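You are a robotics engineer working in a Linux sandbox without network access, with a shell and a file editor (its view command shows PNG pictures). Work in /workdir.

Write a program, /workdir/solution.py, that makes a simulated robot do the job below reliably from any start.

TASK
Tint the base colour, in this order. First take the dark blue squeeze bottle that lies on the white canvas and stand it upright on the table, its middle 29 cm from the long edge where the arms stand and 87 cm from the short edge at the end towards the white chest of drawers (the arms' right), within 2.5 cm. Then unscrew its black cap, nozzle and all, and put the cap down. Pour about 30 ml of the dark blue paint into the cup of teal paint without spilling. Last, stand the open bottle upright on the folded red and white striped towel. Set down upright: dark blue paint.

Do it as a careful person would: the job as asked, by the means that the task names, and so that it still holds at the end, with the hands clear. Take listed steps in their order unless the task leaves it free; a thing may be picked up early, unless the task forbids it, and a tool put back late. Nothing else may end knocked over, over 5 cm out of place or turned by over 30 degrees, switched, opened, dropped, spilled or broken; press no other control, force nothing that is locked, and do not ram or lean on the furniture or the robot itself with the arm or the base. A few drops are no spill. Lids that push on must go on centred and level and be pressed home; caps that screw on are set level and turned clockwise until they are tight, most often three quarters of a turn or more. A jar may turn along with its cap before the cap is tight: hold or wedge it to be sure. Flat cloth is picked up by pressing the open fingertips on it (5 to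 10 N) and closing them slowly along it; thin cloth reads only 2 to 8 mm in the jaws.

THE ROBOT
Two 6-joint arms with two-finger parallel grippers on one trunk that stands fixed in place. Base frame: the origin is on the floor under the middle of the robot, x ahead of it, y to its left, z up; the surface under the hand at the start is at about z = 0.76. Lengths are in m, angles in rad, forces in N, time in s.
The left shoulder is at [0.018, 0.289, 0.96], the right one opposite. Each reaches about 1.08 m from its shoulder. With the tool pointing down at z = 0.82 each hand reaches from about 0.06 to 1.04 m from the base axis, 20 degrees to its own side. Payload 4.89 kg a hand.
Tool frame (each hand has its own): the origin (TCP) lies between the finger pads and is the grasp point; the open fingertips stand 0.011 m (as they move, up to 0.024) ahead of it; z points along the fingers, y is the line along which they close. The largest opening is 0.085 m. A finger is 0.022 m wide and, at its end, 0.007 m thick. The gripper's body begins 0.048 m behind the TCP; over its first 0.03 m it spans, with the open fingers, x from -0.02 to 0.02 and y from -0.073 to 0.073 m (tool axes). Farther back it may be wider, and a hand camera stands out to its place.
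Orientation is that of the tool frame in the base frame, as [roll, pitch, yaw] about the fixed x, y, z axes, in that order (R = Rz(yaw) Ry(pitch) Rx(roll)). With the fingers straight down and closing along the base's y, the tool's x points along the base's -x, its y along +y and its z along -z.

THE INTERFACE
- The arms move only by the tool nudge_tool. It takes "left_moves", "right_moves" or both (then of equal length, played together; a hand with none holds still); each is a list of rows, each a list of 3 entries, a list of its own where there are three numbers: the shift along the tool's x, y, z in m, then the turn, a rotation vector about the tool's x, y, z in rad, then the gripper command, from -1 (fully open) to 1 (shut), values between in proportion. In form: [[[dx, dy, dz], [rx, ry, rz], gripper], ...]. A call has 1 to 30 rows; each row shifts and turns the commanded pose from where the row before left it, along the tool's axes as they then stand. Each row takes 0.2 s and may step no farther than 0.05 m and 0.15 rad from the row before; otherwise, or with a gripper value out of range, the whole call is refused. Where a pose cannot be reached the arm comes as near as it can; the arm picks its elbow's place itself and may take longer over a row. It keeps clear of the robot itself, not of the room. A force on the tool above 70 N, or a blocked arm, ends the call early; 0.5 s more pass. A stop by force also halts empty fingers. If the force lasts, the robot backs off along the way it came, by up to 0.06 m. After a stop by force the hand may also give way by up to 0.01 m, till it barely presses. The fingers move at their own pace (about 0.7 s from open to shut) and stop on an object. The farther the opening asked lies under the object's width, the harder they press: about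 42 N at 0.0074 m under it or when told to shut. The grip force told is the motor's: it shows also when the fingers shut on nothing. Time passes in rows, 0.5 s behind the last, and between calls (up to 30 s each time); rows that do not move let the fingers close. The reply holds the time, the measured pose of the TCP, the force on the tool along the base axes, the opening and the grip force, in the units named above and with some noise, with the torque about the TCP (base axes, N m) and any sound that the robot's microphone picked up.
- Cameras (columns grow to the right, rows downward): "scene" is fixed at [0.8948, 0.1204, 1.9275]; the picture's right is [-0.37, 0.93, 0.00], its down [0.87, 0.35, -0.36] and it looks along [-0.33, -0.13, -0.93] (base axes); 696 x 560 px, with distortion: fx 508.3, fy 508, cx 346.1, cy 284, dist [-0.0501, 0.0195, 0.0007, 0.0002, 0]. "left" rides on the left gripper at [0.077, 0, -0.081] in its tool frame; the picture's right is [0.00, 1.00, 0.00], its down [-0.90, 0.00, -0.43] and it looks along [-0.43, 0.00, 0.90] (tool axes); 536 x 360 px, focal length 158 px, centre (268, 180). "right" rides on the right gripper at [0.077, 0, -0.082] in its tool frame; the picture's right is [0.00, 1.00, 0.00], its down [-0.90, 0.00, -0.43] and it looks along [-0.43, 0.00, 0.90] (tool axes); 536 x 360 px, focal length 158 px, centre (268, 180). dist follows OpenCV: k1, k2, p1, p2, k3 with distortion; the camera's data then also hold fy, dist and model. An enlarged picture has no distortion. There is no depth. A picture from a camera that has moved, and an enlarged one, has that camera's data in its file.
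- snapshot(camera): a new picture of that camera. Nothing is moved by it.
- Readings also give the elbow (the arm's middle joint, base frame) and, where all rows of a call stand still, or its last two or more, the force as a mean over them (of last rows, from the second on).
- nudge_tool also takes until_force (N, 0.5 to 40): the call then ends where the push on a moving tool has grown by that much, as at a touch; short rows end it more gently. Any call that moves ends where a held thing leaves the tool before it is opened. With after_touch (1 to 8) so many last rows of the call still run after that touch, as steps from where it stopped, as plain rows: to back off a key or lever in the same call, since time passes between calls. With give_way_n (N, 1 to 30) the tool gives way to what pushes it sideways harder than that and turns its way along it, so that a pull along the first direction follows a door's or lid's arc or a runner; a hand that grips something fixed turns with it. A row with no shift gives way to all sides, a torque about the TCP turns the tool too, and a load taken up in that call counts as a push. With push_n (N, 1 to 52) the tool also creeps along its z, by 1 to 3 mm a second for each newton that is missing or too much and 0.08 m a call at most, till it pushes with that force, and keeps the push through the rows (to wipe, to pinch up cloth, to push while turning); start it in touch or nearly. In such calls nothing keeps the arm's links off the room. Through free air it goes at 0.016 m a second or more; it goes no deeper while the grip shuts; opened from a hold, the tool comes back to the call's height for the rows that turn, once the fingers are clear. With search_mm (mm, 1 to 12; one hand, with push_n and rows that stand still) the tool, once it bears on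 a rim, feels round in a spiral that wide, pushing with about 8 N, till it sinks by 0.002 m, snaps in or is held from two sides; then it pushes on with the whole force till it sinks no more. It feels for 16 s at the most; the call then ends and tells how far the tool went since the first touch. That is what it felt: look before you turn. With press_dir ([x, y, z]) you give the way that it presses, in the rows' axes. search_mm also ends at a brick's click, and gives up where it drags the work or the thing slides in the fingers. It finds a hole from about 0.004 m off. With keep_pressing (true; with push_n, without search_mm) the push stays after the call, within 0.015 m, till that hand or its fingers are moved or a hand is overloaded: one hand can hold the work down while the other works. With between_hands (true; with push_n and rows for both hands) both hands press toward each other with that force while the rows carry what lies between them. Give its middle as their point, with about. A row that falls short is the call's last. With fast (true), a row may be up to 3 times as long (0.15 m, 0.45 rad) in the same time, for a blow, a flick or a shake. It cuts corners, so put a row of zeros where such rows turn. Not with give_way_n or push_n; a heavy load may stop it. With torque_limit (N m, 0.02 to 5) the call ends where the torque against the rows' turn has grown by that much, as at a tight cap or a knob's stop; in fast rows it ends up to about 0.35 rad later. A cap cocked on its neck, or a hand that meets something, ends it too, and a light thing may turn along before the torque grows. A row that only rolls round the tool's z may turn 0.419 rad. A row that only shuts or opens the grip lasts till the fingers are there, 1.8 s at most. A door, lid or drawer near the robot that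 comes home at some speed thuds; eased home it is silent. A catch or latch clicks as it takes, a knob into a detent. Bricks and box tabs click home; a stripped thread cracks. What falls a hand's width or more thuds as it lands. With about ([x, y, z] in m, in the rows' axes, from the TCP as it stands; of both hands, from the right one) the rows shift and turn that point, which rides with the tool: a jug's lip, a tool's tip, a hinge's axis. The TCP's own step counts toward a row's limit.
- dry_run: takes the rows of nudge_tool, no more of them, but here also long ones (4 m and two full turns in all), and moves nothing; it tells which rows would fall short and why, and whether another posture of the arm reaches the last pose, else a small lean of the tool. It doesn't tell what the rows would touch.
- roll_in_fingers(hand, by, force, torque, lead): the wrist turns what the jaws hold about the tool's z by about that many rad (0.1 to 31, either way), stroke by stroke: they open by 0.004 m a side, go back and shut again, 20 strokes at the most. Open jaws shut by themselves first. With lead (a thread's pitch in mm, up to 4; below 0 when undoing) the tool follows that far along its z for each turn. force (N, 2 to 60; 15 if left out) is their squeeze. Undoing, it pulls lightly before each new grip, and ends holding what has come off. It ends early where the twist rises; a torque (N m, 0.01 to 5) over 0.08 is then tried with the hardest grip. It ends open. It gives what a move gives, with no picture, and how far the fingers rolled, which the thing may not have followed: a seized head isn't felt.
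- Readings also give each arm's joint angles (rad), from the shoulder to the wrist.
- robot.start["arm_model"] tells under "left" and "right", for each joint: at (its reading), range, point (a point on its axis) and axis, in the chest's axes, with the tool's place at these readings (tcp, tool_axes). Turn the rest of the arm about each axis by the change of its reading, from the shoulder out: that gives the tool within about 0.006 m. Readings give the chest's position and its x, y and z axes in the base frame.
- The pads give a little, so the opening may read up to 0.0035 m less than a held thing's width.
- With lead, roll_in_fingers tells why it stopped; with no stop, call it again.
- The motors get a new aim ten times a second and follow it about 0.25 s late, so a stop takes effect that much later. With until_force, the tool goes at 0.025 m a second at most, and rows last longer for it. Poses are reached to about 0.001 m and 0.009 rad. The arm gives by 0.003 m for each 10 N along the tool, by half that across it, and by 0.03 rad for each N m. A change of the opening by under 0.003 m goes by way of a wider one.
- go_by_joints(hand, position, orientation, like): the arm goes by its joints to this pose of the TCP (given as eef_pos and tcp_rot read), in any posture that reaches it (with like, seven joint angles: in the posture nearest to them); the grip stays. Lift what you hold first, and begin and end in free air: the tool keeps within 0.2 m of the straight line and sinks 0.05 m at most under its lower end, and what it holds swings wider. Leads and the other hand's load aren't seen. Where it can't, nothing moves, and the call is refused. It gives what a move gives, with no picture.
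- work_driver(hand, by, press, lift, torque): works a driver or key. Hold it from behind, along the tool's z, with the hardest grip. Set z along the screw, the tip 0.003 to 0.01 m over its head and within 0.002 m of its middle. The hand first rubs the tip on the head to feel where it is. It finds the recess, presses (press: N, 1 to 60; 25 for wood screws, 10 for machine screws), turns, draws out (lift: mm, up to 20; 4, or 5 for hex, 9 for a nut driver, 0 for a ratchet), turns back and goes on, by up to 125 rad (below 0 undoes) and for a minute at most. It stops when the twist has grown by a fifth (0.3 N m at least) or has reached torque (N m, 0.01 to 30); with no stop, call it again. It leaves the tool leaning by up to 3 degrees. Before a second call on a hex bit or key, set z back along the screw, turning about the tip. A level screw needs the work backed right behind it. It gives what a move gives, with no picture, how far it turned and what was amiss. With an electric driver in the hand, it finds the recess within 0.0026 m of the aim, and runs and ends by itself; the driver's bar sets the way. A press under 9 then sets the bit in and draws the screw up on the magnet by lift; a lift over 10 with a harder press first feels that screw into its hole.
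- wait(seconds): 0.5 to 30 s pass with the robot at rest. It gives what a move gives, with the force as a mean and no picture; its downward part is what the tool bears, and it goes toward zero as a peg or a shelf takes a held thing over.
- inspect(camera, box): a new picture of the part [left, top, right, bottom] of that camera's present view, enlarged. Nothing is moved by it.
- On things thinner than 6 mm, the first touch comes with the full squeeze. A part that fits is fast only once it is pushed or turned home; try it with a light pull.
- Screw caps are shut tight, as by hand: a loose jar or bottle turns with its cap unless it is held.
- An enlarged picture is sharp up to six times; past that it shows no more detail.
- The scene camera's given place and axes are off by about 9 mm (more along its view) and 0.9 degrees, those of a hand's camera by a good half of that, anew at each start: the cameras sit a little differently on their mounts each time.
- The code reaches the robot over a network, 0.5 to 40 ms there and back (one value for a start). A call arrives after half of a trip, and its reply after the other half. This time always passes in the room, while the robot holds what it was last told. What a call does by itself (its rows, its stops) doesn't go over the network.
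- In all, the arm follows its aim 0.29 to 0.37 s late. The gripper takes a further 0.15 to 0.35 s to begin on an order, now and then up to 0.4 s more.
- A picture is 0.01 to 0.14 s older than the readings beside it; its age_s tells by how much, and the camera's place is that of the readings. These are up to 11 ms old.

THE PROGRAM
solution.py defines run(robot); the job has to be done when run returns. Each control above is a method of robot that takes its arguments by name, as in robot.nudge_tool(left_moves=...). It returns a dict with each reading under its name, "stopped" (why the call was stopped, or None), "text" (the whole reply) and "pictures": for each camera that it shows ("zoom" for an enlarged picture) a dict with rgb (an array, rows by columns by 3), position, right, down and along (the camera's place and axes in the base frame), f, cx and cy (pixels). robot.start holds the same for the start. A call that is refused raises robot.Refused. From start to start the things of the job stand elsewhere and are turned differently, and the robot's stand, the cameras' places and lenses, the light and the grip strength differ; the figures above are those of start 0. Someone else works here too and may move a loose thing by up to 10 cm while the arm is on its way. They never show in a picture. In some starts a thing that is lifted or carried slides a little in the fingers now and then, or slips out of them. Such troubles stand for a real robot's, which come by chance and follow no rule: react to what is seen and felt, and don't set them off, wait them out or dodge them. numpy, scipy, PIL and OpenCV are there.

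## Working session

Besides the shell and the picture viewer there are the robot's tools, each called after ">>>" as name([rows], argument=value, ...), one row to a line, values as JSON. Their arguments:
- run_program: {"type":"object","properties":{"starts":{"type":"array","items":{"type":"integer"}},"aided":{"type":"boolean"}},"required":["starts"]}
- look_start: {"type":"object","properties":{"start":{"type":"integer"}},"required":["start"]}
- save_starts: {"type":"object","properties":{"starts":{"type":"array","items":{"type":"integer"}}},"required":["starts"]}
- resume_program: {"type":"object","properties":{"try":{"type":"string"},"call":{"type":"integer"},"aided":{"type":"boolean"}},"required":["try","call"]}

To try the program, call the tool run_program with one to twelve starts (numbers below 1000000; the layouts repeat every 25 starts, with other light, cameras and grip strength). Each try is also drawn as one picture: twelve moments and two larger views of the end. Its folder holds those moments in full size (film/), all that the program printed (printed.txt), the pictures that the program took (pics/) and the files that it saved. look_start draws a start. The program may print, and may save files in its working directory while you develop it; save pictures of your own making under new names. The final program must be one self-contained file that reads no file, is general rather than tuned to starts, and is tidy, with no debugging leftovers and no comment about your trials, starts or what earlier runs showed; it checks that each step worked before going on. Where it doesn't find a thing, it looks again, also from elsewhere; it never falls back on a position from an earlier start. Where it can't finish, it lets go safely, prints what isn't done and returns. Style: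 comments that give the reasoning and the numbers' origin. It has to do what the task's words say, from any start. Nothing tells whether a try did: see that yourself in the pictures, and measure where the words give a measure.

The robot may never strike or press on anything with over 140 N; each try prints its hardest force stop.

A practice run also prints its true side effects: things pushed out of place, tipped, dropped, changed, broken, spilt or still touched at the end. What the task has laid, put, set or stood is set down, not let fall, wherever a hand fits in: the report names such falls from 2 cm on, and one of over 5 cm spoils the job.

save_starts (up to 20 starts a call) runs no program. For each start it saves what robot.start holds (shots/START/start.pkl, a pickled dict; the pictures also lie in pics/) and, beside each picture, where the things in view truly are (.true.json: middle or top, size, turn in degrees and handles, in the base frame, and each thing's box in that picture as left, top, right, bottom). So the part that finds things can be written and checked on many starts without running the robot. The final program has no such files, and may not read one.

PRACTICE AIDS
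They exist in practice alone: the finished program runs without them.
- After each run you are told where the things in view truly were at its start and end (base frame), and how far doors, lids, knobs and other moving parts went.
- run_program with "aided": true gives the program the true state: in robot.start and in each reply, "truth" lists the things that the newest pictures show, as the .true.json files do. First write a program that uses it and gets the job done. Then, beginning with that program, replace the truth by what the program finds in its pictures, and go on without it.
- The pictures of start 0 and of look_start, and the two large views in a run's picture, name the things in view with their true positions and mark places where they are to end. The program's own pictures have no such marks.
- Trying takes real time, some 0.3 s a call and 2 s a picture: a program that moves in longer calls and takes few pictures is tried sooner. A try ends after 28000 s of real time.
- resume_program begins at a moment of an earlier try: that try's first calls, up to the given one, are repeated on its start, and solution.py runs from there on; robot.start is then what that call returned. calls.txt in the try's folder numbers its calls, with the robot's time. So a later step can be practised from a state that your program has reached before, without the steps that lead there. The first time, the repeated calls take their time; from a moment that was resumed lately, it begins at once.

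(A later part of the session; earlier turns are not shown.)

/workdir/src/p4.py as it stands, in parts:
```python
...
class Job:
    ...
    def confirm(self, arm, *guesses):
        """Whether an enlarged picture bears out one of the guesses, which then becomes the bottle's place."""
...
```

>>> run_program(starts=[14,15,16,17,18,19,20,21,22,23,24,0], aided=true)

```text
start 14: the program ran to its end; ended at 212 s after 137 calls; force stops 0; side effects: none; picture: runs/022_start14/film.png
truly, at the start (base frame, m): dark blue paint bottle middle [0.876, 0.01, 0.87], turned -92.0 degrees; table middle top [0.705, 0.1, 0.76], turned -90.0 degrees; paint cup middle [0.484, -0.193, 0.816], turned -141.0 degrees; folded tea towel middle [0.555, 0.475, 0.768], turned -45.0 degrees
truly, at the end (base frame, m): dark blue paint bottle middle [0.548, 0.484, 0.837], turned -154.0 degrees; table middle top [0.705, 0.1, 0.76], turned -90.0 degrees; paint cup middle [0.484, -0.193, 0.816], turned -141.0 degrees; folded tea towel middle [0.555, 0.475, 0.768], turned -46.0 degrees; dark blue paint bottle nozzle middle [0.701, 0.187, 0.785], turned to 0.0 degrees (shut 0.0, open 180.0); dark blue paint bottle cap middle [0.701, 0.187, 0.767], turned -123.0 degrees; stand cup middle [0.838, 0.524, 0.786], turned -80.0 degrees; teal paint bottle middle [0.874, 0.192, 0.87], turned -91.0 degrees; gold paint bottle middle [0.873, 0.148, 0.87], turned -91.0 degrees; cream paint bottle middle [0.874, 0.103, 0.87], turned -91.0 degrees
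truly, parts that move: white paint scale tare button slides from 0 (shut) to 2 (open) mm: -0 at the start, -0 to -0 on the way, -0 at the end; green paint bottle nozzle turns from 0 (shut) to 180 (open) degrees: 0 at the start, 0 to 0 on the way, 0 at the end; cream paint bottle nozzle turns from 0 (shut) to 180 (open) degrees: 0 at the start, 0 to 0 on the way, 0 at the end; dark blue paint bottle nozzle turns from 0 (shut) to 180 (open) degrees: 0 at the start, 0 to 0 on the way, 0 at the end; gold paint bottle nozzle turns from 0 (shut) to 180 (open) degrees: -0 at the start, -0 to -0 on the way, 0 at the end; teal paint bottle nozzle turns from 0 (shut) to 180 (open) degrees: 0 at the start, 0 to 0 on the way, 0 at the end

start 15: the program ran to its end; ended at 244 s after 156 calls; force stops 0; side effects: none; picture: runs/022_start15/film.png
truly, at the start (base frame, m): dark blue paint bottle middle [0.926, -0.041, 0.87], turned -92.0 degrees; table middle top [0.755, 0.05, 0.76], turned -90.0 degrees; paint cup middle [0.633, -0.163, 0.816], turned -150.0 degrees; folded tea towel middle [0.68, 0.322, 0.768], turned -70.0 degrees
truly, at the end (base frame, m): dark blue paint bottle middle [0.68, 0.324, 0.837], turned 146.0 degrees; table middle top [0.755, 0.05, 0.76], turned -90.0 degrees; paint cup middle [0.633, -0.163, 0.816], turned -150.0 degrees; folded tea towel middle [0.68, 0.322, 0.768], turned -70.0 degrees; dark blue paint bottle nozzle middle [0.75, 0.138, 0.785], turned to 0.0 degrees (shut 0.0, open 180.0); dark blue paint bottle cap middle [0.75, 0.138, 0.767], turned -148.0 degrees; teal paint bottle middle [0.924, 0.142, 0.87], turned -91.0 degrees; gold paint bottle middle [0.923, 0.097, 0.87], turned -91.0 degrees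; cream paint bottle middle [0.924, 0.053, 0.87], turned -91.0 degrees; green paint bottle middle [0.923, 0.009, 0.87], turned -91.0 degrees; stand cup middle [0.888, 0.473, 0.786], turned -80.0 degrees; teal paint bottle cap middle [0.981, 0.141, 0.87], turned -91.0 degrees; gold paint bottle cap middle [0.98, 0.096, 0.87], turned -91.0 degrees; teal paint bottle nozzle middle [0.999, 0.14, 0.87], turned to 0.0 degrees (shut 0.0, open 180.0); gold paint bottle nozzle middle [0.999, 0.096, 0.87], turned to 0.0 degrees (shut 0.0, open 180.0); cream paint bottle cap middle [0.981, 0.052, 0.87], turned -91.0 degrees
truly, parts that move: white paint scale tare button slides from 0 (shut) to 2 (open) mm: -0 at the start, -0 to -0 on the way, -0 at the end; dark blue paint bottle nozzle turns from 0 (shut) to 180 (open) degrees: 0 at the start, 0 to 0 on the way, 0 at the end; green paint bottle nozzle turns from 0 (shut) to 180 (open) degrees: 0 at the start, 0 to 0 on the way, 0 at the end; teal paint bottle nozzle turns from 0 (shut) to 180 (open) degrees: 0 at the start, 0 to 0 on the way, 0 at the end; cream paint bottle nozzle turns from 0 (shut) to 180 (open) degrees: 0 at the start, 0 to 0 on the way, 0 at the end; gold paint bottle nozzle turns from 0 (shut) to 180 (open) degrees: -0 at the start, -0 to -0 on the way, 0 at the end

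start 16: the program ran to its end; ended at 274 s after 174 calls; force stops 0; side effects: none; picture: runs/022_start16/film.png
truly, at the start (base frame, m): dark blue paint bottle middle [0.876, 0.009, 0.87], turned -92.0 degrees; table middle top [0.705, 0.1, 0.76], turned -90.0 degrees; paint cup middle [0.498, -0.357, 0.816], turned -27.0 degrees; folded tea towel middle [0.627, 0.334, 0.768], turned 62.0 degrees; teal paint bottle middle [0.874, 0.192, 0.87], turned -91.0 degrees; gold paint bottle middle [0.873, 0.147, 0.87], turned -91.0 degrees
truly, at the end (base frame, m): dark blue paint bottle middle [0.627, 0.333, 0.837], turned -94.0 degrees; table middle top [0.705, 0.1, 0.76], turned -90.0 degrees; paint cup middle [0.498, -0.357, 0.816], turned -27.0 degrees; folded tea towel middle [0.627, 0.334, 0.768], turned 62.0 degrees; dark blue paint bottle nozzle middle [0.7, 0.187, 0.785], turned to 0.0 degrees (shut 0.0, open 180.0); dark blue paint bottle cap middle [0.7, 0.187, 0.767], turned -64.0 degrees; teal paint bottle middle [0.874, 0.192, 0.87], turned -91.0 degrees; gold paint bottle middle [0.873, 0.147, 0.87], turned -91.0 degrees; cream paint bottle middle [0.874, 0.103, 0.87], turned -91.0 degrees; green paint bottle middle [0.873, 0.059, 0.87], turned -91.0 degrees; teal paint bottle cap middle [0.931, 0.191, 0.87], turned -91.0 degrees; gold paint bottle cap middle [0.93, 0.146, 0.87], turned -91.0 degrees; teal paint bottle nozzle middle [0.949, 0.19, 0.87], turned to 0.0 degrees (shut 0.0, open 180.0); cream paint bottle cap middle [0.931, 0.102, 0.87], turned -91.0 degrees; gold paint bottle nozzle middle [0.948, 0.146, 0.87], turned to 0.0 degrees (shut 0.0, open 180.0); cream paint bottle nozzle middle [0.95, 0.102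, 0.87], turned to 0.0 degrees (shut 0.0, open 180.0)
truly, parts that move: white paint scale tare button slides from 0 (shut) to 2 (open) mm: -0 at the start, -0 to -0 on the way, -0 at the end; teal paint bottle nozzle turns from 0 (shut) to 180 (open) degrees: 0 at the start, 0 to 0 on the way, 0 at the end; gold paint bottle nozzle turns from 0 (shut) to 180 (open) degrees: -0 at the start, -0 to -0 on the way, 0 at the end; cream paint bottle nozzle turns from 0 (shut) to 180 (open) degrees: 0 at the start, 0 to 0 on the way, 0 at the end; dark blue paint bottle nozzle turns from 0 (shut) to 180 (open) degrees: 0 at the start, 0 to 0 on the way, 0 at the end; green paint bottle nozzle turns from 0 (shut) to 180 (open) degrees: 0 at the start, 0 to 0 on the way, 0 at the end

start 17: the program ran to its end; ended at 217 s after 146 calls; force stops 0; side effects: none; picture: runs/022_start17/film.png
truly, at the start (base frame, m): dark blue paint bottle middle [0.826, 0.01, 0.87], turned -92.0 degrees; table middle top [0.655, 0.1, 0.76], turned -90.0 degrees; paint cup middle [0.391, -0.293, 0.816], turned -104.0 degrees; folded tea towel middle [0.514, 0.47, 0.768], turned 172.0 degrees; teal paint bottle middle [0.824, 0.192, 0.87], turned -91.0 degrees; gold paint bottle middle [0.823, 0.148, 0.87], turned -91.0 degrees; cream paint bottle middle [0.824, 0.103, 0.87], turned -91.0 degrees; green paint bottle middle [0.823, 0.059, 0.87], turned -91.0 degrees; teal paint bottle cap middle [0.881, 0.191, 0.87], turned -91.0 degrees; gold paint bottle cap middle [0.88, 0.146, 0.87], turned -91.0 degrees; teal paint bottle nozzle middle [0.899, 0.19, 0.87], turned to 0.0 degrees (shut 0.0, open 180.0); gold paint bottle nozzle middle [0.898, 0.146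, 0.87], turned to -0.0 degrees (shut 0.0, open 180.0); cream paint bottle cap middle [0.881, 0.102, 0.87], turned -91.0 degrees
truly, at the end (base frame, m): dark blue paint bottle middle [0.509, 0.468, 0.837], turned -30.0 degrees; table middle top [0.655, 0.1, 0.76], turned -90.0 degrees; paint cup middle [0.391, -0.293, 0.816], turned -104.0 degrees; folded tea towel middle [0.514, 0.47, 0.768], turned 172.0 degrees; dark blue paint bottle nozzle middle [0.652, 0.186, 0.785], turned to 0.0 degrees (shut 0.0, open 180.0); dark blue paint bottle cap middle [0.652, 0.186, 0.767], turned -24.0 degrees; stand cup middle [0.788, 0.523, 0.786], turned -80.0 degrees; teal paint bottle middle [0.824, 0.192, 0.87], turned -91.0 degrees; gold paint bottle middle [0.823, 0.148, 0.87], turned -91.0 degrees; cream paint bottle middle [0.824, 0.103, 0.87], turned -91.0 degrees; teal paint bottle cap middle [0.881, 0.191, 0.87], turned -91.0 degrees
truly, parts that move: teal paint bottle nozzle turns from 0 (shut) to 180 (open) degrees: 0 at the start, 0 to 0 on the way, 0 at the end; gold paint bottle nozzle turns from 0 (shut) to 180 (open) degrees: -0 at the start, -0 to -0 on the way, 0 at the end; white paint scale tare button slides from 0 (shut) to 2 (open) mm: -0 at the start, -0 to -0 on the way, -0 at the end; dark blue paint bottle nozzle turns from 0 (shut) to 180 (open) degrees: 0 at the start, 0 to 0 on the way, 0 at the end; green paint bottle nozzle turns from 0 (shut) to 180 (open) degrees: 0 at the start, 0 to 0 on the way, 0 at the end; cream paint bottle nozzle turns from 0 (shut) to 180 (open) degrees: 0 at the start, 0 to 0 on the way, 0 at the end

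start 18: the program ran to its end; ended at 220 s after 145 calls; force stops 0; side effects: none; picture: runs/022_start18/film.png
truly, at the start (base frame, m): dark blue paint bottle middle [0.926, -0.091, 0.87], turned -92.0 degrees; table middle top [0.755, 0.0, 0.76], turned -90.0 degrees; paint cup middle [0.61, -0.258, 0.816], turned -62.0 degrees; folded tea towel middle [0.532, 0.244, 0.768], turned -146.0 degrees; teal paint bottle middle [0.924, 0.092, 0.87], turned -91.0 degrees; gold paint bottle middle [0.923, 0.047, 0.87], turned -91.0 degrees; cream paint bottle middle [0.924, 0.003, 0.87], turned -91.0 degrees
truly, at the end (base frame, m): dark blue paint bottle middle [0.528, 0.242, 0.837], turned 132.0 degrees; table middle top [0.755, 0.0, 0.76], turned -90.0 degrees; paint cup middle [0.61, -0.258, 0.816], turned -62.0 degrees; folded tea towel middle [0.532, 0.244, 0.768], turned -146.0 degrees; dark blue paint bottle nozzle middle [0.747, 0.089, 0.785], turned to 0.0 degrees (shut 0.0, open 180.0); dark blue paint bottle cap middle [0.747, 0.089, 0.767], turned 168.0 degrees; teal paint bottle middle [0.924, 0.092, 0.87], turned -91.0 degrees; gold paint bottle middle [0.923, 0.047, 0.87], turned -91.0 degrees
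truly, parts that move: dark blue paint bottle nozzle turns from 0 (shut) to 180 (open) degrees: 0 at the start, 0 to 0 on the way, 0 at the end; green paint bottle nozzle turns from 0 (shut) to 180 (open) degrees: 0 at the start, 0 to 0 on the way, 0 at the end; cream paint bottle nozzle turns from 0 (shut) to 180 (open) degrees: 0 at the start, 0 to 0 on the way, 0 at the end; gold paint bottle nozzle turns from 0 (shut) to 180 (open) degrees: -0 at the start, -0 to -0 on the way, 0 at the end; teal paint bottle nozzle turns from 0 (shut) to 180 (open) degrees: 0 at the start, 0 to 0 on the way, 0 at the end

start 19: the program ran to its end; ended at 206 s after 135 calls; force stops 0; side effects: none; picture: runs/022_start19/film.png
truly, at the start (base frame, m): dark blue paint bottle middle [0.826, -0.041, 0.87], turned -92.0 degrees; table middle top [0.655, 0.05, 0.76], turned -90.0 degrees; paint cup middle [0.439, -0.3, 0.816], turned 42.0 degrees; folded tea towel middle [0.491, 0.386, 0.768], turned 129.0 degrees; teal paint bottle middle [0.824, 0.142, 0.87], turned -91.0 degrees; gold paint bottle middle [0.823, 0.097, 0.87], turned -91.0 degrees; cream paint bottle middle [0.824, 0.053, 0.87], turned -91.0 degrees; stand cup middle [0.787, -0.375, 0.786], turned -10.0 degrees
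truly, at the end (base frame, m): dark blue paint bottle middle [0.49, 0.386, 0.837], turned -140.0 degrees; table middle top [0.655, 0.05, 0.76], turned -90.0 degrees; paint cup middle [0.439, -0.3, 0.816], turned 42.0 degrees; folded tea towel middle [0.491, 0.386, 0.768], turned 129.0 degrees; dark blue paint bottle nozzle middle [0.654, 0.136, 0.785], turned to 0.0 degrees (shut 0.0, open 180.0); dark blue paint bottle cap middle [0.654, 0.136, 0.767], turned -119.0 degrees; teal paint bottle middle [0.824, 0.142, 0.87], turned -91.0 degrees; gold paint bottle middle [0.823, 0.097, 0.87], turned -91.0 degrees; stand cup middle [0.788, 0.473, 0.786], turned -80.0 degrees; cream paint bottle middle [0.824, 0.053, 0.87], turned -91.0 degrees; teal paint bottle cap middle [0.881, 0.141, 0.87], turned -91.0 degrees; green paint bottle middle [0.823, 0.009, 0.87], turned -91.0 degrees
truly, parts that move: white paint scale tare button slides from 0 (shut) to 2 (open) mm: -0 at the start, -0 to -0 on the way, -0 at the end; dark blue paint bottle nozzle turns from 0 (shut) to 180 (open) degrees: 0 at the start, 0 to 0 on the way, 0 at the end; green paint bottle nozzle turns from 0 (shut) to 180 (open) degrees: 0 at the start, 0 to 0 on the way, 0 at the end; cream paint bottle nozzle turns from 0 (shut) to 180 (open) degrees: 0 at the start, 0 to 0 on the way, 0 at the end; gold paint bottle nozzle turns from 0 (shut) to 180 (open) degrees: -0 at the start, -0 to -0 on the way, 0 at the end; teal paint bottle nozzle turns from 0 (shut) to 180 (open) degrees: 0 at the start, 0 to 0 on the way, 0 at the end

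start 20: the program ran to its end; ended at 202 s after 134 calls; force stops 0; side effects: none; picture: runs/022_start20/film.png
truly, at the start (base frame, m): dark blue paint bottle middle [0.876, 0.009, 0.87], turned -92.0 degrees; table middle top [0.705, 0.1, 0.76], turned -90.0 degrees; paint cup middle [0.442, -0.24, 0.816], turned -169.0 degrees; folded tea towel middle [0.522, 0.308, 0.768], turned -57.0 degrees
truly, at the end (base frame, m): dark blue paint bottle middle [0.524, 0.302, 0.837], turned -36.0 degrees; table middle top [0.705, 0.1, 0.76], turned -90.0 degrees; paint cup middle [0.442, -0.24, 0.816], turned -169.0 degrees; folded tea towel middle [0.522, 0.308, 0.768], turned -57.0 degrees; dark blue paint bottle nozzle middle [0.703, 0.188, 0.785], turned to 0.0 degrees (shut 0.0, open 180.0); dark blue paint bottle cap middle [0.703, 0.188, 0.767], turned -21.0 degrees; teal paint bottle middle [0.874, 0.192, 0.87], turned -91.0 degrees; gold paint bottle middle [0.873, 0.147, 0.87], turned -91.0 degrees; cream paint bottle middle [0.874, 0.103, 0.87], turned -91.0 degrees; green paint bottle middle [0.873, 0.059, 0.87], turned -91.0 degrees; teal paint bottle cap middle [0.931, 0.191, 0.87], turned -91.0 degrees; gold paint bottle cap middle [0.93, 0.146, 0.87], turned -91.0 degrees; cream paint bottle cap middle [0.931, 0.102, 0.87], turned -91.0 degrees; teal paint bottle nozzle middle [0.949, 0.19, 0.87], turned to 0.0 degrees (shut 0.0, open 180.0); gold paint bottle nozzle middle [0.948, 0.146, 0.87], turned to 0.0 degrees (shut 0.0, open 180.0)
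truly, parts that move: white paint scale tare button slides from 0 (shut) to 2 (open) mm: -0 at the start, -0 to -0 on the way, -0 at the end; dark blue paint bottle nozzle turns from 0 (shut) to 180 (open) degrees: 0 at the start, 0 to 0 on the way, 0 at the end; green paint bottle nozzle turns from 0 (shut) to 180 (open) degrees: 0 at the start, 0 to 0 on the way, 0 at the end; cream paint bottle nozzle turns from 0 (shut) to 180 (open) degrees: 0 at the start, 0 to 0 on the way, 0 at the end; gold paint bottle nozzle turns from 0 (shut) to 180 (open) degrees: -0 at the start, -0 to -0 on the way, 0 at the end; teal paint bottle nozzle turns from 0 (shut) to 180 (open) degrees: 0 at the start, 0 to 0 on the way, 0 at the end

start 21: the program ran to its end; ended at 217 s after 153 calls; force stops 0; side effects: none; picture: runs/022_start21/film.png
truly, at the start (base frame, m): dark blue paint bottle middle [0.876, -0.041, 0.87], turned -92.0 degrees; table middle top [0.705, 0.05, 0.76], turned -90.0 degrees; paint cup middle [0.595, -0.326, 0.816], turned 18.0 degrees; folded tea towel middle [0.538, 0.192, 0.768], turned -114.0 degrees
truly, at the end (base frame, m): dark blue paint bottle middle [0.531, 0.185, 0.837], turned -130.0 degrees; table middle top [0.705, 0.05, 0.76], turned -90.0 degrees; paint cup middle [0.595, -0.326, 0.816], turned 18.0 degrees; folded tea towel middle [0.538, 0.192, 0.768], turned -114.0 degrees; dark blue paint bottle nozzle middle [0.703, 0.135, 0.785], turned to 0.0 degrees (shut 0.0, open 180.0); dark blue paint bottle cap middle [0.703, 0.135, 0.767], turned -108.0 degrees; gold paint bottle middle [0.873, 0.097, 0.87], turned -91.0 degrees; cream paint bottle middle [0.874, 0.053, 0.87], turned -91.0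 degrees; teal paint bottle middle [0.874, 0.142, 0.87], turned -91.0 degrees; green paint bottle middle [0.873, 0.009, 0.87], turned -91.0 degrees; gold paint bottle cap middle [0.93, 0.096, 0.87], turned -91.0 degrees; cream paint bottle cap middle [0.931, 0.052, 0.87], turned -91.0 degrees; teal paint bottle cap middle [0.931, 0.141, 0.87], turned -91.0 degrees; green paint bottle cap middle [0.93, 0.008, 0.87], turned -91.0 degrees; gold paint bottle nozzle middle [0.949, 0.096, 0.87], turned to 0.0 degrees (shut 0.0, open 180.0); cream paint bottle nozzle middle [0.95, 0.052, 0.87], turned to 0.0 degrees (shut 0.0, open 180.0)
truly, parts that move: white paint scale tare button slides from 0 (shut) to 2 (open) mm: -0 at the start, -0 to -0 on the way, -0 at the end; dark blue paint bottle nozzle turns from 0 (shut) to 180 (open) degrees: 0 at the start, 0 to 0 on the way, 0 at the end; green paint bottle nozzle turns from 0 (shut) to 180 (open) degrees: 0 at the start, 0 to 0 on the way, 0 at the end; cream paint bottle nozzle turns from 0 (shut) to 180 (open) degrees: 0 at the start, 0 to 0 on the way, 0 at the end; gold paint bottle nozzle turns from 0 (shut) to 180 (open) degrees: -0 at the start, -0 to -0 on the way, 0 at the end; teal paint bottle nozzle turns from 0 (shut) to 180 (open) degrees: 0 at the start, 0 to 0 on the way, 0 at the end

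start 22: the program ran to its end; ended at 209 s after 151 calls; force stops 0; side effects: none; picture: runs/022_start22/film.png
truly, at the start (base frame, m): dark blue paint bottle middle [0.926, -0.09, 0.87], turned -92.0 degrees; table middle top [0.755, 0.0, 0.76], turned -90.0 degrees; paint cup middle [0.659, -0.468, 0.816], turned 52.0 degrees; folded tea towel middle [0.552, 0.362, 0.768], turned -7.0 degrees
truly, at the end (base frame, m): dark blue paint bottle middle [0.551, 0.359, 0.837], turned -92.0 degrees; table middle top [0.755, 0.0, 0.76], turned -90.0 degrees; paint cup middle [0.659, -0.468, 0.816], turned 52.0 degrees; folded tea towel middle [0.552, 0.362, 0.768], turned -8.0 degrees; dark blue paint bottle nozzle middle [0.752, 0.087, 0.785], turned to 0.0 degrees (shut 0.0, open 180.0); dark blue paint bottle cap middle [0.752, 0.087, 0.767], turned -71.0 degrees; teal paint bottle middle [0.924, 0.092, 0.87], turned -91.0 degrees; stand cup middle [0.888, 0.424, 0.786], turned -80.0 degrees; gold paint bottle middle [0.923, 0.048, 0.87], turned -91.0 degrees
truly, parts that move: white paint scale tare button slides from 0 (shut) to 2 (open) mm: -0 at the start, -0 to -0 on the way, -0 at the end; dark blue paint bottle nozzle turns from 0 (shut) to 180 (open) degrees: 0 at the start, 0 to 0 on the way, 0 at the end; green paint bottle nozzle turns from 0 (shut) to 180 (open) degrees: 0 at the start, 0 to 0 on the way, 0 at the end; cream paint bottle nozzle turns from 0 (shut) to 180 (open) degrees: 0 at the start, 0 to 0 on the way, 0 at the end; gold paint bottle nozzle turns from 0 (shut) to 180 (open) degrees: -0 at the start, -0 to -0 on the way, 0 at the end; teal paint bottle nozzle turns from 0 (shut) to 180 (open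) degrees: 0 at the start, 0 to 0 on the way, 0 at the end

start 23: the program ran to its end; ended at 224 s after 151 calls; force stops 0; side effects: none; picture: runs/022_start23/film.png
truly, at the start (base frame, m): dark blue paint bottle middle [0.926, -0.091, 0.87], turned -92.0 degrees; table middle top [0.755, 0.0, 0.76], turned -90.0 degrees; paint cup middle [0.555, -0.418, 0.816], turned 169.0 degrees; folded tea towel middle [0.667, 0.197, 0.768], turned -74.0 degrees; stand cup middle [0.887, -0.425, 0.786], turned -10.0 degrees; green paint bottle middle [0.923, -0.041, 0.87], turned -91.0 degrees
truly, at the end (base frame, m): dark blue paint bottle middle [0.663, 0.196, 0.837], turned -156.0 degrees; table middle top [0.755, 0.0, 0.76], turned -90.0 degrees; paint cup middle [0.555, -0.418, 0.816], turned 169.0 degrees; folded tea towel middle [0.667, 0.197, 0.768], turned -74.0 degrees; dark blue paint bottle nozzle middle [0.626, 0.027, 0.785], turned to 0.0 degrees (shut 0.0, open 180.0); dark blue paint bottle cap middle [0.626, 0.027, 0.767], turned 26.0 degrees; teal paint bottle middle [0.924, 0.092, 0.87], turned -91.0 degrees; gold paint bottle middle [0.923, 0.047, 0.87], turned -91.0 degrees; cream paint bottle middle [0.924, 0.003, 0.87], turned -91.0 degrees; green paint bottle middle [0.923, -0.041, 0.87], turned -91.0 degrees; teal paint bottle cap middle [0.981, 0.091, 0.87], turned -91.0 degrees; gold paint bottle cap middle [0.98, 0.046, 0.87], turned -91.0 degrees; teal paint bottle nozzle middle [0.999, 0.09, 0.87], turned to 0.0 degrees (shut 0.0, open 180.0); cream paint bottle cap middle [0.981, 0.002, 0.87], turned -91.0 degrees; gold paint bottle nozzle middle [0.998, 0.046, 0.87], turned to 0.0 degrees (shut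 0.0, open 180.0); green paint bottle cap middle [0.98, -0.042, 0.87], turned -91.0 degrees
truly, parts that move: white paint scale tare button slides from 0 (shut) to 2 (open) mm: -0 at the start, -0 to -0 on the way, -0 at the end; teal paint bottle nozzle turns from 0 (shut) to 180 (open) degrees: 0 at the start, 0 to 0 on the way, 0 at the end; gold paint bottle nozzle turns from 0 (shut) to 180 (open) degrees: -0 at the start, -0 to -0 on the way, 0 at the end; cream paint bottle nozzle turns from 0 (shut) to 180 (open) degrees: 0 at the start, 0 to 0 on the way, 0 at the end; dark blue paint bottle nozzle turns from 0 (shut) to 180 (open) degrees: 0 at the start, 0 to 0 on the way, 0 at the end; green paint bottle nozzle turns from 0 (shut) to 180 (open) degrees: 0 at the start, 0 to 0 on the way, 0 at the end

start 24: the program ran to its end; ended at 205 s after 145 calls; force stops 0; side effects: none; picture: runs/022_start24/film.png
truly, at the start (base frame, m): dark blue paint bottle middle [0.876, -0.09, 0.87], turned -92.0 degrees; table middle top [0.705, 0.0, 0.76], turned -90.0 degrees; paint cup middle [0.455, -0.393, 0.816], turned -81.0 degrees; folded tea towel middle [0.594, 0.315, 0.768], turned -171.0 degrees
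truly, at the end (base frame, m): dark blue paint bottle middle [0.585, 0.32, 0.837], turned -29.0 degrees; table middle top [0.705, 0.0, 0.76], turned -90.0 degrees; paint cup middle [0.455, -0.393, 0.816], turned -81.0 degrees; folded tea towel middle [0.594, 0.315, 0.768], turned -171.0 degrees; dark blue paint bottle nozzle middle [0.699, 0.089, 0.785], turned to 0.0 degrees (shut 0.0, open 180.0); dark blue paint bottle cap middle [0.699, 0.089, 0.767], turned -23.0 degrees; teal paint bottle middle [0.874, 0.092, 0.87], turned -91.0 degrees; gold paint bottle middle [0.873, 0.048, 0.87], turned -91.0 degrees; cream paint bottle middle [0.874, 0.003, 0.87], turned -91.0 degrees; stand cup middle [0.838, 0.424, 0.786], turned -80.0 degrees; teal paint bottle cap middle [0.931, 0.091, 0.87], turned -91.0 degrees; green paint bottle middle [0.873, -0.041, 0.87], turned -91.0 degrees; teal paint bottle nozzle middle [0.949, 0.09, 0.87], turned to 0.0 degrees (shut 0.0, open 180.0); gold paint bottle cap middle [0.93, 0.046, 0.87], turned -91.0 degrees; gold paint bottle nozzle middle [0.948, 0.046, 0.87], turned to 0.0 degrees (shut 0.0, open 180.0); cream paint bottle cap middle [0.931, 0.002, 0.87], turned -91.0 degrees
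truly, parts that move: white paint scale tare button slides from 0 (shut) to 2 (open) mm: -0 at the start, -0 to -0 on the way, -0 at the end; dark blue paint bottle nozzle turns from 0 (shut) to 180 (open) degrees: 0 at the start, 0 to 0 on the way, 0 at the end; green paint bottle nozzle turns from 0 (shut) to 180 (open) degrees: 0 at the start, 0 to 0 on the way, 0 at the end; cream paint bottle nozzle turns from 0 (shut) to 180 (open) degrees: 0 at the start, 0 to 0 on the way, 0 at the end; gold paint bottle nozzle turns from 0 (shut) to 180 (open) degrees: -0 at the start, -0 to -0 on the way, 0 at the end; teal paint bottle nozzle turns from 0 (shut) to 180 (open) degrees: 0 at the start, 0 to 0 on the way, 0 at the end

start 0: the program ran to its end; ended at 200 s after 141 calls; force stops 0; side effects: none; picture: runs/022_start0/film.png
truly, at the start (base frame, m): dark blue paint bottle middle [0.926, -0.041, 0.87], turned -92.0 degrees; table middle top [0.755, 0.05, 0.76], turned -90.0 degrees; paint cup middle [0.553, -0.346, 0.816], turned -87.0 degrees; folded tea towel middle [0.65, 0.181, 0.768], turned -136.0 degrees
truly, at the end (base frame, m): dark blue paint bottle middle [0.644, 0.178, 0.837], turned -128.0 degrees; table middle top [0.755, 0.05, 0.76], turned -90.0 degrees; paint cup middle [0.553, -0.346, 0.816], turned -87.0 degrees; folded tea towel middle [0.65, 0.181, 0.768], turned -136.0 degrees; gold paint bottle middle [0.923, 0.097, 0.87], turned -91.0 degrees; cream paint bottle middle [0.924, 0.053, 0.87], turned -91.0 degrees; teal paint bottle middle [0.924, 0.142, 0.87], turned -91.0 degrees; green paint bottle middle [0.923, 0.009, 0.87], turned -91.0 degrees; dark blue paint bottle nozzle middle [0.751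, 0.316, 0.785], turned to 0.0 degrees (shut 0.0, open 180.0); dark blue paint bottle cap middle [0.751, 0.316, 0.767], turned -104.0 degrees; gold paint bottle cap middle [0.98, 0.096, 0.87], turned -91.0 degrees; cream paint bottle cap middle [0.981, 0.052, 0.87], turned -91.0 degrees; teal paint bottle cap middle [0.981, 0.141, 0.87], turned -91.0 degrees; green paint bottle cap middle [0.98, 0.008, 0.87], turned -91.0 degrees; gold paint bottle nozzle middle [0.998, 0.096, 0.87], turned to 0.0 degrees (shut 0.0, open 180.0); cream paint bottle nozzle middle [0.999, 0.052, 0.87], turned to 0.0 degrees (shut 0.0, open 180.0)
truly, parts that move: white paint scale tare button slides from 0 (shut) to 2 (open) mm: -0 at the start, -0 to -0 on the way, -0 at the end; teal paint bottle nozzle turns from 0 (shut) to 180 (open) degrees: 0 at the start, 0 to 0 on the way, 0 at the end; gold paint bottle nozzle turns from 0 (shut) to 180 (open) degrees: -0 at the start, -0 to -0 on the way, 0 at the end; cream paint bottle nozzle turns from 0 (shut) to 180 (open) degrees: 0 at the start, 0 to 0 on the way, 0 at the end; green paint bottle nozzle turns from 0 (shut) to 180 (open) degrees: 0 at the start, 0 to 0 on the way, 0 at the end; dark blue paint bottle nozzle turns from 0 (shut) to 180 (open) degrees: 0 at the start, 0 to 0 on the way, 0 at the end
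```

```bash
cd /workdir; mkdir -p dev/src_v2; cp src/*.py dev/src_v2/; cat > dev/sum.sh <<'EOF'
#!/bin/bash
for d in /workdir/runs/$1_*; do echo "== $(basename $d) $(grep -E '^(Done|Stopped|mark)' $d/log.txt | sed 's/^mark \[[^]]*\]/mark/' | tr '\n' ' ')"
grep level $d/log.txt | awk '{printf "%s:%s ", $5, $6; if ($7<40) printf "(n%s) ", $7} END {print ""}'
grep -E '!!|Trouble|hold#|sound|Traceback|confirm.*False|slipped' $d/log.txt | sed 's/ gaps.*//; s/nudge_tool //; s/  */ /g' | cut -c1-150; done
EOF
chmod +x dev/sum.sh; dev/sum.sh 022
```

```text
== 022_start0 Done; about 28 ml were poured. mark [7.  5.5] t 199.9 
73.1:0.2 74.2:1.9 76.0:3.0 77.8:4.4 78.7:7.8 80.1:11.6 80.1:16.1 80.1:20.8 80.1:21.2 80.1:22.6 80.7:25.1 80.5:26.7 50.0:27.7 
 confirm#21 [ 0.9282 -0.0429 0.8698] -2.0 crowded 1 [(0.23, None), (0.11, None), (0.32, 0.51), (0.25, 0.2)] err [ 2.2 -1.9 -0.2] False
 confirm#25 [ 0.9256 -0.0415 0.8698] -1.9 crowded 1 [(0.28, 0.63)] err [-0.4 -0.5 -0.2] False
 confirm#37 [0.6667 0.0111 0.7818] 39.5 crowded 0 [(0.32, 0.18)] err [-0.3 0.1 -0.2] False
 confirm#41 [0.6675 0.0118 0.7818] 39.7 crowded 0 [(0.27, 0.35)] err [ 0.5 0.8 -0.2] False
 confirm#52 [0.7233 0.0049 0.821 ] up crowded 0 [(0.61, 0.9)] err [ 1.3 -0.1 0. ] False
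 confirm#57 [0.7226 0.0066 0.821 ] up crowded 0 [(0.61, 0.86)] err [0.6 1.6 0. ] False
 confirm#137 [0.6454 0.1822 0.839 ] up crowded 0 [(0.58, 0.8)] err [1.4 4.2 2. ] False
== 022_start14 Done; about 30 ml were poured. mark [5.1 7.4] t 211.5 
73.1:-0.7 74.6:2.6 75.8:2.6 77.5:4.9 78.8:8.2 80.4:14.9 79.8:21.3 80.2:22.6 80.2:23.8 80.2:26.7 50.2:29.5 
 confirm#26 [0.8754 0.0094 0.8698] -1.9 crowded 1 [(0.23, None), (0.06, None), (0.33, 0.43), (0.28, 0.0)] err [-0.6 -0.6 -0.2] False
 confirm#30 [0.876 0.0094 0.8698] -1.2 crowded 1 [(0.27, 0.64)] err [-0. -0.6 -0.2] False
 confirm#42 [0.6171 0.0664 0.7818] 39.4 crowded 0 [(0.32, 0.1)] err [ 0.1 1.4 -0.2] False
 confirm#46 [0.6171 0.0663 0.7818] 39.5 crowded 0 [(0.28, 0.47)] err [ 0.1 1.3 -0.2] False
 confirm#56 [0.669 0.0578 0.821 ] up crowded 0 [(0.52, 0.54)] err [ 1. -0.2 0. ] False
 confirm#61 [0.6675 0.0589 0.821 ] up crowded 0 [(0.65, 0.86)] err [-0.5 0.9 0. ] False
 confirm#134 [0.5475 0.4877 0.839 ] up crowded 0 [(0.56, 0.79)] err [-0.5 3.7 2. ] False
== 022_start15 Done; about 29 ml were poured. mark [5.3 7.2] t 243.8 
72.9:1.3 74.4:2.2 76.0:2.9 77.6:3.7 79.0:8.9 80.0:12.1 80.0:16.6 80.5:21.5 79.8:22.5 79.9:23.8 81.1:24.7 81.0:27.3 50.0:29.3 
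 confirm#21 [ 0.9161 -0.0412 0.8698] 177.9 crowded -1 [(0.17, None), (0.21, None), (0.32, None), (0.25, 0.26)] err [-9.9 -0.2 -0.2] False
 confirm#26 [ 0.9056 -0.0385 0.8698] 176.5 crowded -1 [(0.21, -0.01)] err [-20.4 2.5 -0.2] False
 !! #31 t 40.5 HOLD right [0. 0. 0.] -> [20.8 0. 2.3] tilt 0 yaw -93.0
 hold#35 slid True [-8.5 0. 21.4] 2.2 true-believed [28.9 0.1 -3.4] tilt 90 87.9 gap 0.0436
 !! #36 t 56.3 HOLD right [20.8 0. 2.3] -> [28.2 0.1 -3.1] tilt -2 yaw 129.0
 hold#37 slid False [-8.5 0. 21.4] 2.2 true-believed [28.2 0.1 -3.1] tilt 88 90.1 gap 0.0436
 confirm#41 [0.6613 0.0085 0.7818] 40.1 crowded 0 [(0.23, -0.0)] err [15.3 13.5 -0.2] False
 confirm#45 False [(0.19, None)] err False ([0.646, -0.005, 0.782], 220.0, 90)
Trouble: the bottle is no longer where it was.
 confirm#51 [ 0.6463 -0.0048 0.7818] -139.2 crowded 0 [(0.35, 0.65), (0.29, 0.0)] err [ 0.3 0.2 -0.2] False
 confirm#55 [ 0.646 -0.0052 0.7818] -139.2 crowded 0 [(0.31, 0.6)] err [ 0. -0.2 -0.2] False
 confirm#67 [0.7219 0.0073 0.821 ] up crowded 0 [(0.49, 0.63)] err [ 0.9 -0.7 0. ] False
 confirm#73 [0.7212 0.0074 0.821 ] up crowded 0 [(0.64, 0.87)] err [ 0.2 -0.6 0. ] False
 confirm#153 [0.6812 0.3249 0.839 ] up crowded 0 [(0.55, 0.87)] err [1.2 0.9 2. ] False
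== 022_start16 Done; about 29 ml were poured. mark [4.  6.6] t 274.1 
73.1:-1.2 74.5:1.7 76.1:3.0 77.4:6.7 78.8:8.3 79.9:13.9 79.9:17.4 79.9:22.0 79.7:23.8 79.9:25.9 80.4:27.7 49.6:29.0 
 confirm#21 [0.8629 0.0088 0.8698] 177.5 crowded -1 [(0.18, None), (0.12, None), (0.31, 0.1), (0.25, 0.22)] err [-13.1 -0.2 -0.2] False
 confirm#26 False [(0.18, None)] err False ([0.876, 0.009, 0.87], -2.0, 90)
Trouble: the bottle is no longer where it was.
 confirm#33 [0.8678 0.0089 0.8698] 177.8 crowded -1 [(0.19, None), (0.19, None), (0.25, 0.01), (0.24, 0.21)] err [-8.2 -0.1 -0.2] False
 confirm#38 False [(0.17, None)] err False ([0.876, 0.009, 0.87], -2.0, 90)
Trouble: the bottle is no longer where it was.
 confirm#45 [0.8676 0.0086 0.8698] 177.4 crowded -1 [(0.22, None), (0.22, None), (0.31, 0.1), (0.24, 0.21)] err [-8.4 -0.4 -0.2] False
 confirm#50 False [(0.16, None)] err False ([0.876, 0.009, 0.87], -2.0, 90)
Trouble: the bottle is no longer where it was.
 confirm#57 [0.8742 0.0086 0.8698] -1.8 crowded 1 [(0.2, None), (0.2, None), (0.29, 0.37), (0.28, 0.0)] err [-1.8 -0.4 -0.2] False
 confirm#61 [0.8757 0.0091 0.8698] -1.4 crowded 1 [(0.28, 0.21)] err [-0.3 0.1 -0.2] False
 confirm#73 [0.6197 0.061 0.7818] 39.2 crowded 0 [(0.3, 0.22)] err [-0.3 1. -0.2] False
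 confirm#77 [0.62 0.0604 0.7818] 39.4 crowded 0 [(0.3, 0.51)] err [-0. 0.4 -0.2] False
 confirm#88 [0.6679 0.0565 0.821 ] up crowded 0 [(0.55, 0.6)] err [-0.1 -0.5 0. ] False
 confirm#93 [0.6669 0.0574 0.821 ] up crowded 0 [(0.59, 0.79)] err [-1.1 0.4 0. ] False
 confirm#171 [0.6259 0.3361 0.839 ] up crowded 0 [(0.56, 0.8)] err [-1.1 3.1 2. ] False
== 022_start17 Done; about 29 ml were poured. mark [6.2 6.6] t 217.4 
73.2:1.1 74.2:0.1 75.9:2.3 77.8:2.9 78.9:5.0 80.5:7.6 81.8:14.0 81.3:18.5 81.9:22.4 81.7:23.5 81.5:24.9 81.8:27.8 50.1:29.4 
 confirm#21 [0.8258 0.0089 0.8698] -1.4 crowded 1 [(0.18, None), (0.22, None), (0.29, 0.56), (0.25, 0.0)] err [-0.2 -1.1 -0.2] False
 confirm#25 [0.8248 0.0093 0.8698] -1.7 crowded 1 [(0.3, 0.43)] err [-1.2 -0.7 -0.2] False
 confirm#37 [0.5681 0.0642 0.7818] 39.7 crowded 0 [(0.29, 0.11)] err [ 0.1 1.2 -0.2] False
 confirm#41 [0.5678 0.0641 0.7818] 40.0 crowded 0 [(0.24, 0.62)] err [-0.2 1.1 -0.2] False
 !! #46 t 57.5 HOLD right [-0. -0. 0.] -> [-4.8 -0. 15.3] tilt 0 yaw -51.0
 hold#48 slid True [-5.7 0. 26.8] 27.1 true-believed [ 1.2 -0.1 -4.4] tilt 1 2.8 gap 0.0431
 !! #49 t 66.4 HOLD right [-4.8 -0. 15.3] -> [ 0.8 -0.1 -4.8] tilt -2 yaw -29.0
 !! #50 t 68.0 HOLD right [ 0.8 -0.1 -4.8] -> [ 1.1 0.5 -4.4] tilt 3 yaw -29.0
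 hold#51 slid False [-5.7 0. 26.8] 27.1 true-believed [ 1.1 0.5 -4.4] tilt 3 0.2 gap 0.0431
 confirm#55 [0.6212 0.0588 0.821 ] up crowded 0 [(0.58, 0.84)] err [0.2 3.8 0. ] False
 confirm#59 [0.6211 0.0585 0.821 ] up crowded 0 [(0.58, 0.82)] err [0.1 3.5 0. ] False
 !! #83 t 153.3 HOLD right [ 0. 0. -0.] -> [11.6 -0. -0.4] tilt 1 yaw -30.0
 hold#87 slid True [11.6 0. 8.2] 31.9 true-believed [-0.1 0.2 -1.3] tilt 1 1.8 gap 0.0432
 !! #88 t 163.2 HOLD right [11.6 -0. -0.4] -> [ 0.2 0. -1.1] tilt 0 yaw -20.0
 !! #133 t 192.6 HOLD right [ 0.2 0. -1.1] -> [10.4 -0.5 1.3] tilt 6 yaw -30.0
 hold#135 slid True [24. 0. 11.9] 38.2 true-believed [ 0.4 -0.1 -1.6] tilt 6 6.2 gap 0.0427
 !! #136 t 201.5 HOLD right [10.4 -0.5 1.3] -> [ 0.4 -0.3 -2. ] tilt 0 yaw -30.0
 confirm#143 [0.5088 0.4708 0.839 ] up crowded 0 [(0.44, 0.7)] err [-0.2 2.8 2. ] False
== 022_start18 Done; about 29 ml were poured. mark [2.9 9.7] t 220.3 
73.0:1.3 74.5:2.6 76.1:3.1 77.6:5.8 78.6:8.1 80.2:14.8 80.0:19.9 80.0:23.1 80.0:23.9 80.1:26.8 50.0:29.4 
 confirm#21 [ 0.9242 -0.0901 0.8698] -1.9 crowded 1 [(0.15, None), (0.14, None), (0.33, 0.55), (0.27, 0.22)] err [-1.8 0.9 -0.2] False
 confirm#25 [ 0.926 -0.0895 0.8698] -2.1 crowded 1 [(0.25, 0.7)] err [-0. 1.5 -0.2] False
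 !! #30 t 36.3 HOLD right [-0. -0. 0.] -> [-0.5 -2.2 32.4] tilt 0 yaw -92.0
Trouble: the right hand has lost its hold.
 confirm#34 [ 0.9262 -0.094 0.8698] -1.3 crowded 1 [(0.11, None), (0.06, None), (0.39, 0.0), (0.32, 0.0)] err [ 0.2 1. -0.2] False
 confirm#38 [ 0.9263 -0.0954 0.8698] -0.7 crowded 1 [(0.28, 0.71)] err [ 0.3 -0.4 -0.2] False
 confirm#49 [ 0.6631 -0.0317 0.7818] 40.0 crowded 0 [(0.32, 0.46)] err [-0.9 0.3 -0.2] False
 confirm#53 [ 0.6635 -0.0318 0.7818] 40.2 crowded 0 [(0.32, 0.69)] err [-0.5 0.2 -0.2] False
 confirm#64 [ 0.7159 -0.0386 0.821 ] up crowded 0 [(0.44, 0.57)] err [-1.1 0.4 0. ] False
 confirm#68 [ 0.7172 -0.0395 0.821 ] up crowded 0 [(0.54, 0.8)] err [ 0.2 -0.5 0. ] False
 confirm#142 [0.528 0.2439 0.839 ] up crowded 0 [(0.49, 0.73)] err [0. 1.9 2. ] False
== 022_start19 Done; about 27 ml were poured. mark [9.4 7.1] t 206.5 
73.1:-1.8 74.4:1.0 76.0:2.0 77.6:5.3 78.7:7.4 80.1:13.6 80.1:19.4 80.1:21.1 80.1:22.0 80.6:26.1 50.0:26.8 
 confirm#21 [ 0.8278 -0.0414 0.8698] -1.6 crowded 1 [(0.19, None), (0.19, None), (0.33, 0.68), (0.22, 0.05)] err [ 1.8 -0.4 -0.2] False
 confirm#25 [ 0.8271 -0.0392 0.8698] -2.8 crowded 1 [(0.25, 0.69)] err [ 1.1 1.8 -0.2] False
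 confirm#37 [0.5699 0.0131 0.7818] 39.8 crowded 0 [(0.32, 0.27)] err [ 0.9 1.1 -0.2] False
 confirm#41 [0.5697 0.0133 0.7818] 39.9 crowded 0 [(0.31, 0.76)] err [ 0.7 1.3 -0.2] False
 confirm#52 [0.6255 0.0078 0.821 ] up crowded 0 [(0.6, 0.86)] err [ 1.5 -0.2 0. ] False
 confirm#57 [0.6233 0.0089 0.821 ] up crowded 0 [(0.64, 0.92)] err [-0.7 0.9 0. ] False
 confirm#132 [0.4891 0.3888 0.839 ] up crowded 0 [(0.58, 0.85)] err [-0.9 2.8 2. ] False
== 022_start20 Done; about 30 ml were poured. mark [4.5 8.1] t 202.1 
73.0:-1.1 74.5:1.0 76.0:2.3 77.5:5.0 78.9:8.5 79.9:13.9 79.9:19.6 79.9:21.8 80.4:23.7 79.9:26.5 50.0:30.1 
 confirm#21 [0.8742 0.0093 0.8698] -2.2 crowded 1 [(0.21, None), (0.19, None), (0.3, 0.53), (0.26, 0.22)] err [-1.8 0.3 -0.2] False
 confirm#25 [0.8757 0.0094 0.8698] -1.4 crowded 1 [(0.29, 0.69)] err [-0.3 0.4 -0.2] False
 confirm#37 [0.6158 0.0674 0.7818] 39.8 crowded 0 [(0.32, 0.34)] err [-1.2 0.4 -0.2] False
 confirm#41 [0.6158 0.0669 0.7818] 40.1 crowded 0 [(0.3, 0.7)] err [-1.2 -0.1 -0.2] False
 confirm#52 [0.6702 0.0592 0.821 ] up crowded 0 [(0.55, 0.86)] err [0.2 2.2 0. ] False
 confirm#56 [0.6699 0.0593 0.821 ] up crowded 0 [(0.57, 0.86)] err [-0.1 2.3 0. ] False
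 confirm#131 [0.5237 0.3045 0.839 ] up crowded 0 [(0.53, 0.77)] err [-0.3 2.5 2. ] False
== 022_start21 Done; about 28 ml were poured. mark [7.7 4.6] t 217.4 
72.7:-0.1 74.5:2.2 76.0:3.2 77.4:5.2 79.1:8.8 80.1:13.2 80.1:17.9 80.1:22.5 79.8:22.9 80.1:26.5 50.0:28.5 
 confirm#23 [ 0.8778 -0.0431 0.8698] -1.5 crowded 1 [(0.21, None), (0.19, None), (0.27, 0.63), (0.19, None)] err [ 1.8 -2.1 -0.2] False
 confirm#27 [ 0.8757 -0.0398 0.8698] -3.4 crowded 1 [(0.22, 0.61)] err [-0.3 1.2 -0.2] False
 !! #32 t 34.2 HOLD right [0. 0. 0.] -> [ 0.8 2.3 36.3] tilt 0 yaw -92.0
Trouble: the right hand has lost its hold.
 confirm#36 [ 0.8768 -0.0408 0.8698] -2.4 crowded 1 [(0.07, None), (0.06, None), (0.29, -0.01), (0.37, 0.31)] err [ 1.8 -0.8 -0.2] False
 confirm#40 [ 0.8764 -0.0396 0.8698] -3.0 crowded 1 [(0.24, 0.6)] err [ 1.4 0.4 -0.2] False
 !! #46 t 48.7 HOLD right [ 0. 0. -0.] -> [ 3.7 0.6 -1.6] tilt 0 yaw -93.0
 confirm#52 [0.6182 0.0112 0.7818] 39.4 crowded 0 [(0.27, 0.21)] err [ 1.2 1.2 -0.2] False
 confirm#57 [0.618 0.0111 0.7818] 39.7 crowded 0 [(0.25, 0.65)] err [ 1. 1.1 -0.2] False
 confirm#68 [0.6756 0.0063 0.821 ] up crowded 0 [(0.63, 0.84)] err [1.6 1.3 0. ] False
 confirm#73 [0.6731 0.0069 0.821 ] up crowded 0 [(0.66, 0.91)] err [-0.9 1.9 0. ] False
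 !! #134 t 183.4 HOLD right [ 0. -0. -0.] -> [5.3 0.3 2.3] tilt -3 yaw -141.0
 !! #137 t 187.2 HOLD right [5.3 0.3 2.3] -> [5.3 0.3 2.2] tilt 3 yaw -130.0
 hold#142 slid True [ 3.8 0. 12.7] 31.4 true-believed [ 1.4 -0. -3.5] tilt 3 1.3 gap 0.0432
 !! #143 t 202.4 HOLD right [5.3 0.3 2.2] -> [ 1.4 -0.3 -3. ] tilt 2 yaw -130.0
 confirm#150 [0.5315 0.1895 0.839 ] up crowded 0 [(0.58, 0.84)] err [0.5 4.5 2. ] False
== 022_start22 Done; about 30 ml were poured. mark [6.8 6.4] t 208.9 
73.1:1.7 74.3:3.2 75.9:4.4 77.6:4.9 79.0:8.9 79.7:13.0 80.1:17.3 80.1:24.1 50.0:26.1 77.8:25.2 78.5:25.0 78.8:25.8 79.4:25.0 80.1:26.4 80.5:27.7 50.1:29.9 
 confirm#21 [ 0.9385 -0.0925 0.8698] -2.0 crowded 1 [(0.2, None), (0.15, None), (0.24, 0.0), (0.27, None)] err [12.5 -2.5 -0.2] False
 confirm#25 [ 0.9266 -0.0891 0.8698] -3.0 crowded 1 [(0.25, 0.7)] err [ 0.6 0.9 -0.2] False
 confirm#37 [ 0.6658 -0.0328 0.7818] 39.8 crowded 0 [(0.3, 0.26)] err [-0.2 1.2 -0.2] False
 confirm#42 [ 0.666 -0.033 0.7818] 40.3 crowded 0 [(0.3, 0.71)] err [ 0. 1. -0.2] False
 confirm#53 [ 0.7224 -0.042 0.821 ] up crowded 0 [(0.57, 0.87)] err [0.4 1. 0. ] False
 confirm#58 [ 0.7218 -0.042 0.821 ] up crowded 0 [(0.66, 0.93)] err [-0.2 1. 0. ] False
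 confirm#148 [0.5515 0.3614 0.839 ] up crowded 0 [(0.57, 0.83)] err [0.5 2.4 2. ] False
== 022_start23 Done; about 28 ml were poured. mark [1.6 8.6] t 223.9 
72.9:0.7 74.6:1.5 75.7:3.0 77.8:3.4 78.8:8.1 80.5:9.4 80.9:16.4 81.4:21.9 81.4:22.9 81.2:25.5 80.9:27.9 50.1:27.9 
 confirm#21 [ 0.9239 -0.091 0.8698] -2.2 crowded 1 [(0.21, None), (0.17, None), (0.29, 0.53), (0.24, -0.03)] err [-2.1 0. -0.2] False
 confirm#25 [ 0.9235 -0.0913 0.8698] -1.5 crowded 1 [(0.29, 0.7)] err [-2.5 -0.3 -0.2] False
 !! #31 t 36.8 HOLD right [-0. -0. 0.] -> [ 1.2 -27.2 65.9] tilt 0 yaw -90.0
Trouble: the right hand has lost its hold.
 confirm#35 [ 0.9217 -0.1015 0.8698] -0.2 crowded 1 [(0.09, None), (0.06, None), (0.38, 0.05), (0.3, 0.0)] err [-0.3 0.5 -0.2] False
 confirm#39 [ 0.9201 -0.1027 0.8698] 0.1 crowded 1 [(0.3, 0.72)] err [-1.9 -0.7 -0.2] False
 confirm#51 [ 0.665 -0.0337 0.7818] 39.4 crowded 0 [(0.32, 0.36)] err [-0. 0.3 -0.2] False
 confirm#55 [ 0.6649 -0.0341 0.7818] 39.2 crowded 0 [(0.28, 0.79)] err [-0.1 -0.1 -0.2] False
 confirm#66 [ 0.7197 -0.0415 0.821 ] up crowded 0 [(0.51, 0.88)] err [2.7 0.5 0. ] False
 confirm#71 [ 0.7178 -0.0423 0.821 ] up crowded 0 [(0.54, 0.81)] err [ 0.8 -0.3 0. ] False
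 !! #95 t 167.4 HOLD right [ 0. -0. -0.] -> [ 5.5 -0.4 -0.5] tilt 1 yaw -171.0
 hold#98 slid True [5.4 0. 7.5] 30.3 true-believed [ 0.1 -0.4 -1. ] tilt 1 0.5 gap 0.0431
 !! #99 t 176.6 HOLD right [ 5.5 -0.4 -0.5] -> [-0.3 0.1 -1.1] tilt -1 yaw -174.0
 confirm#148 [0.663 0.1993 0.839 ] up crowded 0 [(0.48, 0.79)] err [0. 3.3 2. ] False
== 022_start24 Done; about 30 ml were poured. mark [5.7 9.4] t 205.1 
73.1:0.7 74.7:1.5 75.7:3.0 77.4:2.7 79.2:7.6 80.1:11.3 80.1:15.8 80.1:17.9 80.3:22.5 80.6:22.6 80.1:23.2 80.5:25.0 81.2:24.8 81.6:27.5 50.3:29.8 
 confirm#21 [ 0.8763 -0.0902 0.8698] -1.1 crowded 1 [(0.18, None), (0.22, None), (0.27, 0.67), (0.19, None)] err [ 0.3 -0.2 -0.2] False
 confirm#25 [ 0.8766 -0.0905 0.8698] -1.3 crowded 1 [(0.3, 0.66)] err [ 0.6 -0.5 -0.2] False
 !! #32 t 40.7 HOLD right [0. 0. 0.] -> [ 0.5 -0. 4.5] tilt 2 yaw -49.0
 hold#33 slid False [ 0. 0. 15.6] 0.0 true-believed [ 0.5 -0. 4.5] tilt 92 90.1 gap 0.0433
 confirm#38 [ 0.6174 -0.0364 0.7818] 39.7 crowded 0 [(0.32, 0.18)] err [-0.6 0.6 -0.2] False
 confirm#42 [ 0.6176 -0.0366 0.7818] 39.8 crowded 0 [(0.29, 0.64)] err [-0.4 0.4 -0.2] False
 confirm#53 [ 0.6706 -0.0395 0.821 ] up crowded 0 [(0.61, 0.9)] err [-0.4 0.5 0. ] False
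 confirm#57 [ 0.6706 -0.0396 0.821 ] up crowded 0 [(0.62, 0.9)] err [-0.4 0.4 0. ] False
 !! #134 t 186.5 HOLD right [ 0. 0. -0.] -> [ 6.7 -0.3 0.4] tilt 2 yaw -29.0
 !! #135 t 192.1 HOLD right [ 6.7 -0.3 0.4] -> [11.5 0.2 1.5] tilt 3 yaw -29.0
 hold#136 slid False [0. 0. 7.] 30.0 true-believed [11.5 0.2 1.5] tilt 3 0.1 gap 0.0432
 confirm#142 [0.5841 0.3239 0.839 ] up crowded 0 [(0.53, 0.8)] err [-0.9 3.9 2. ] False
```

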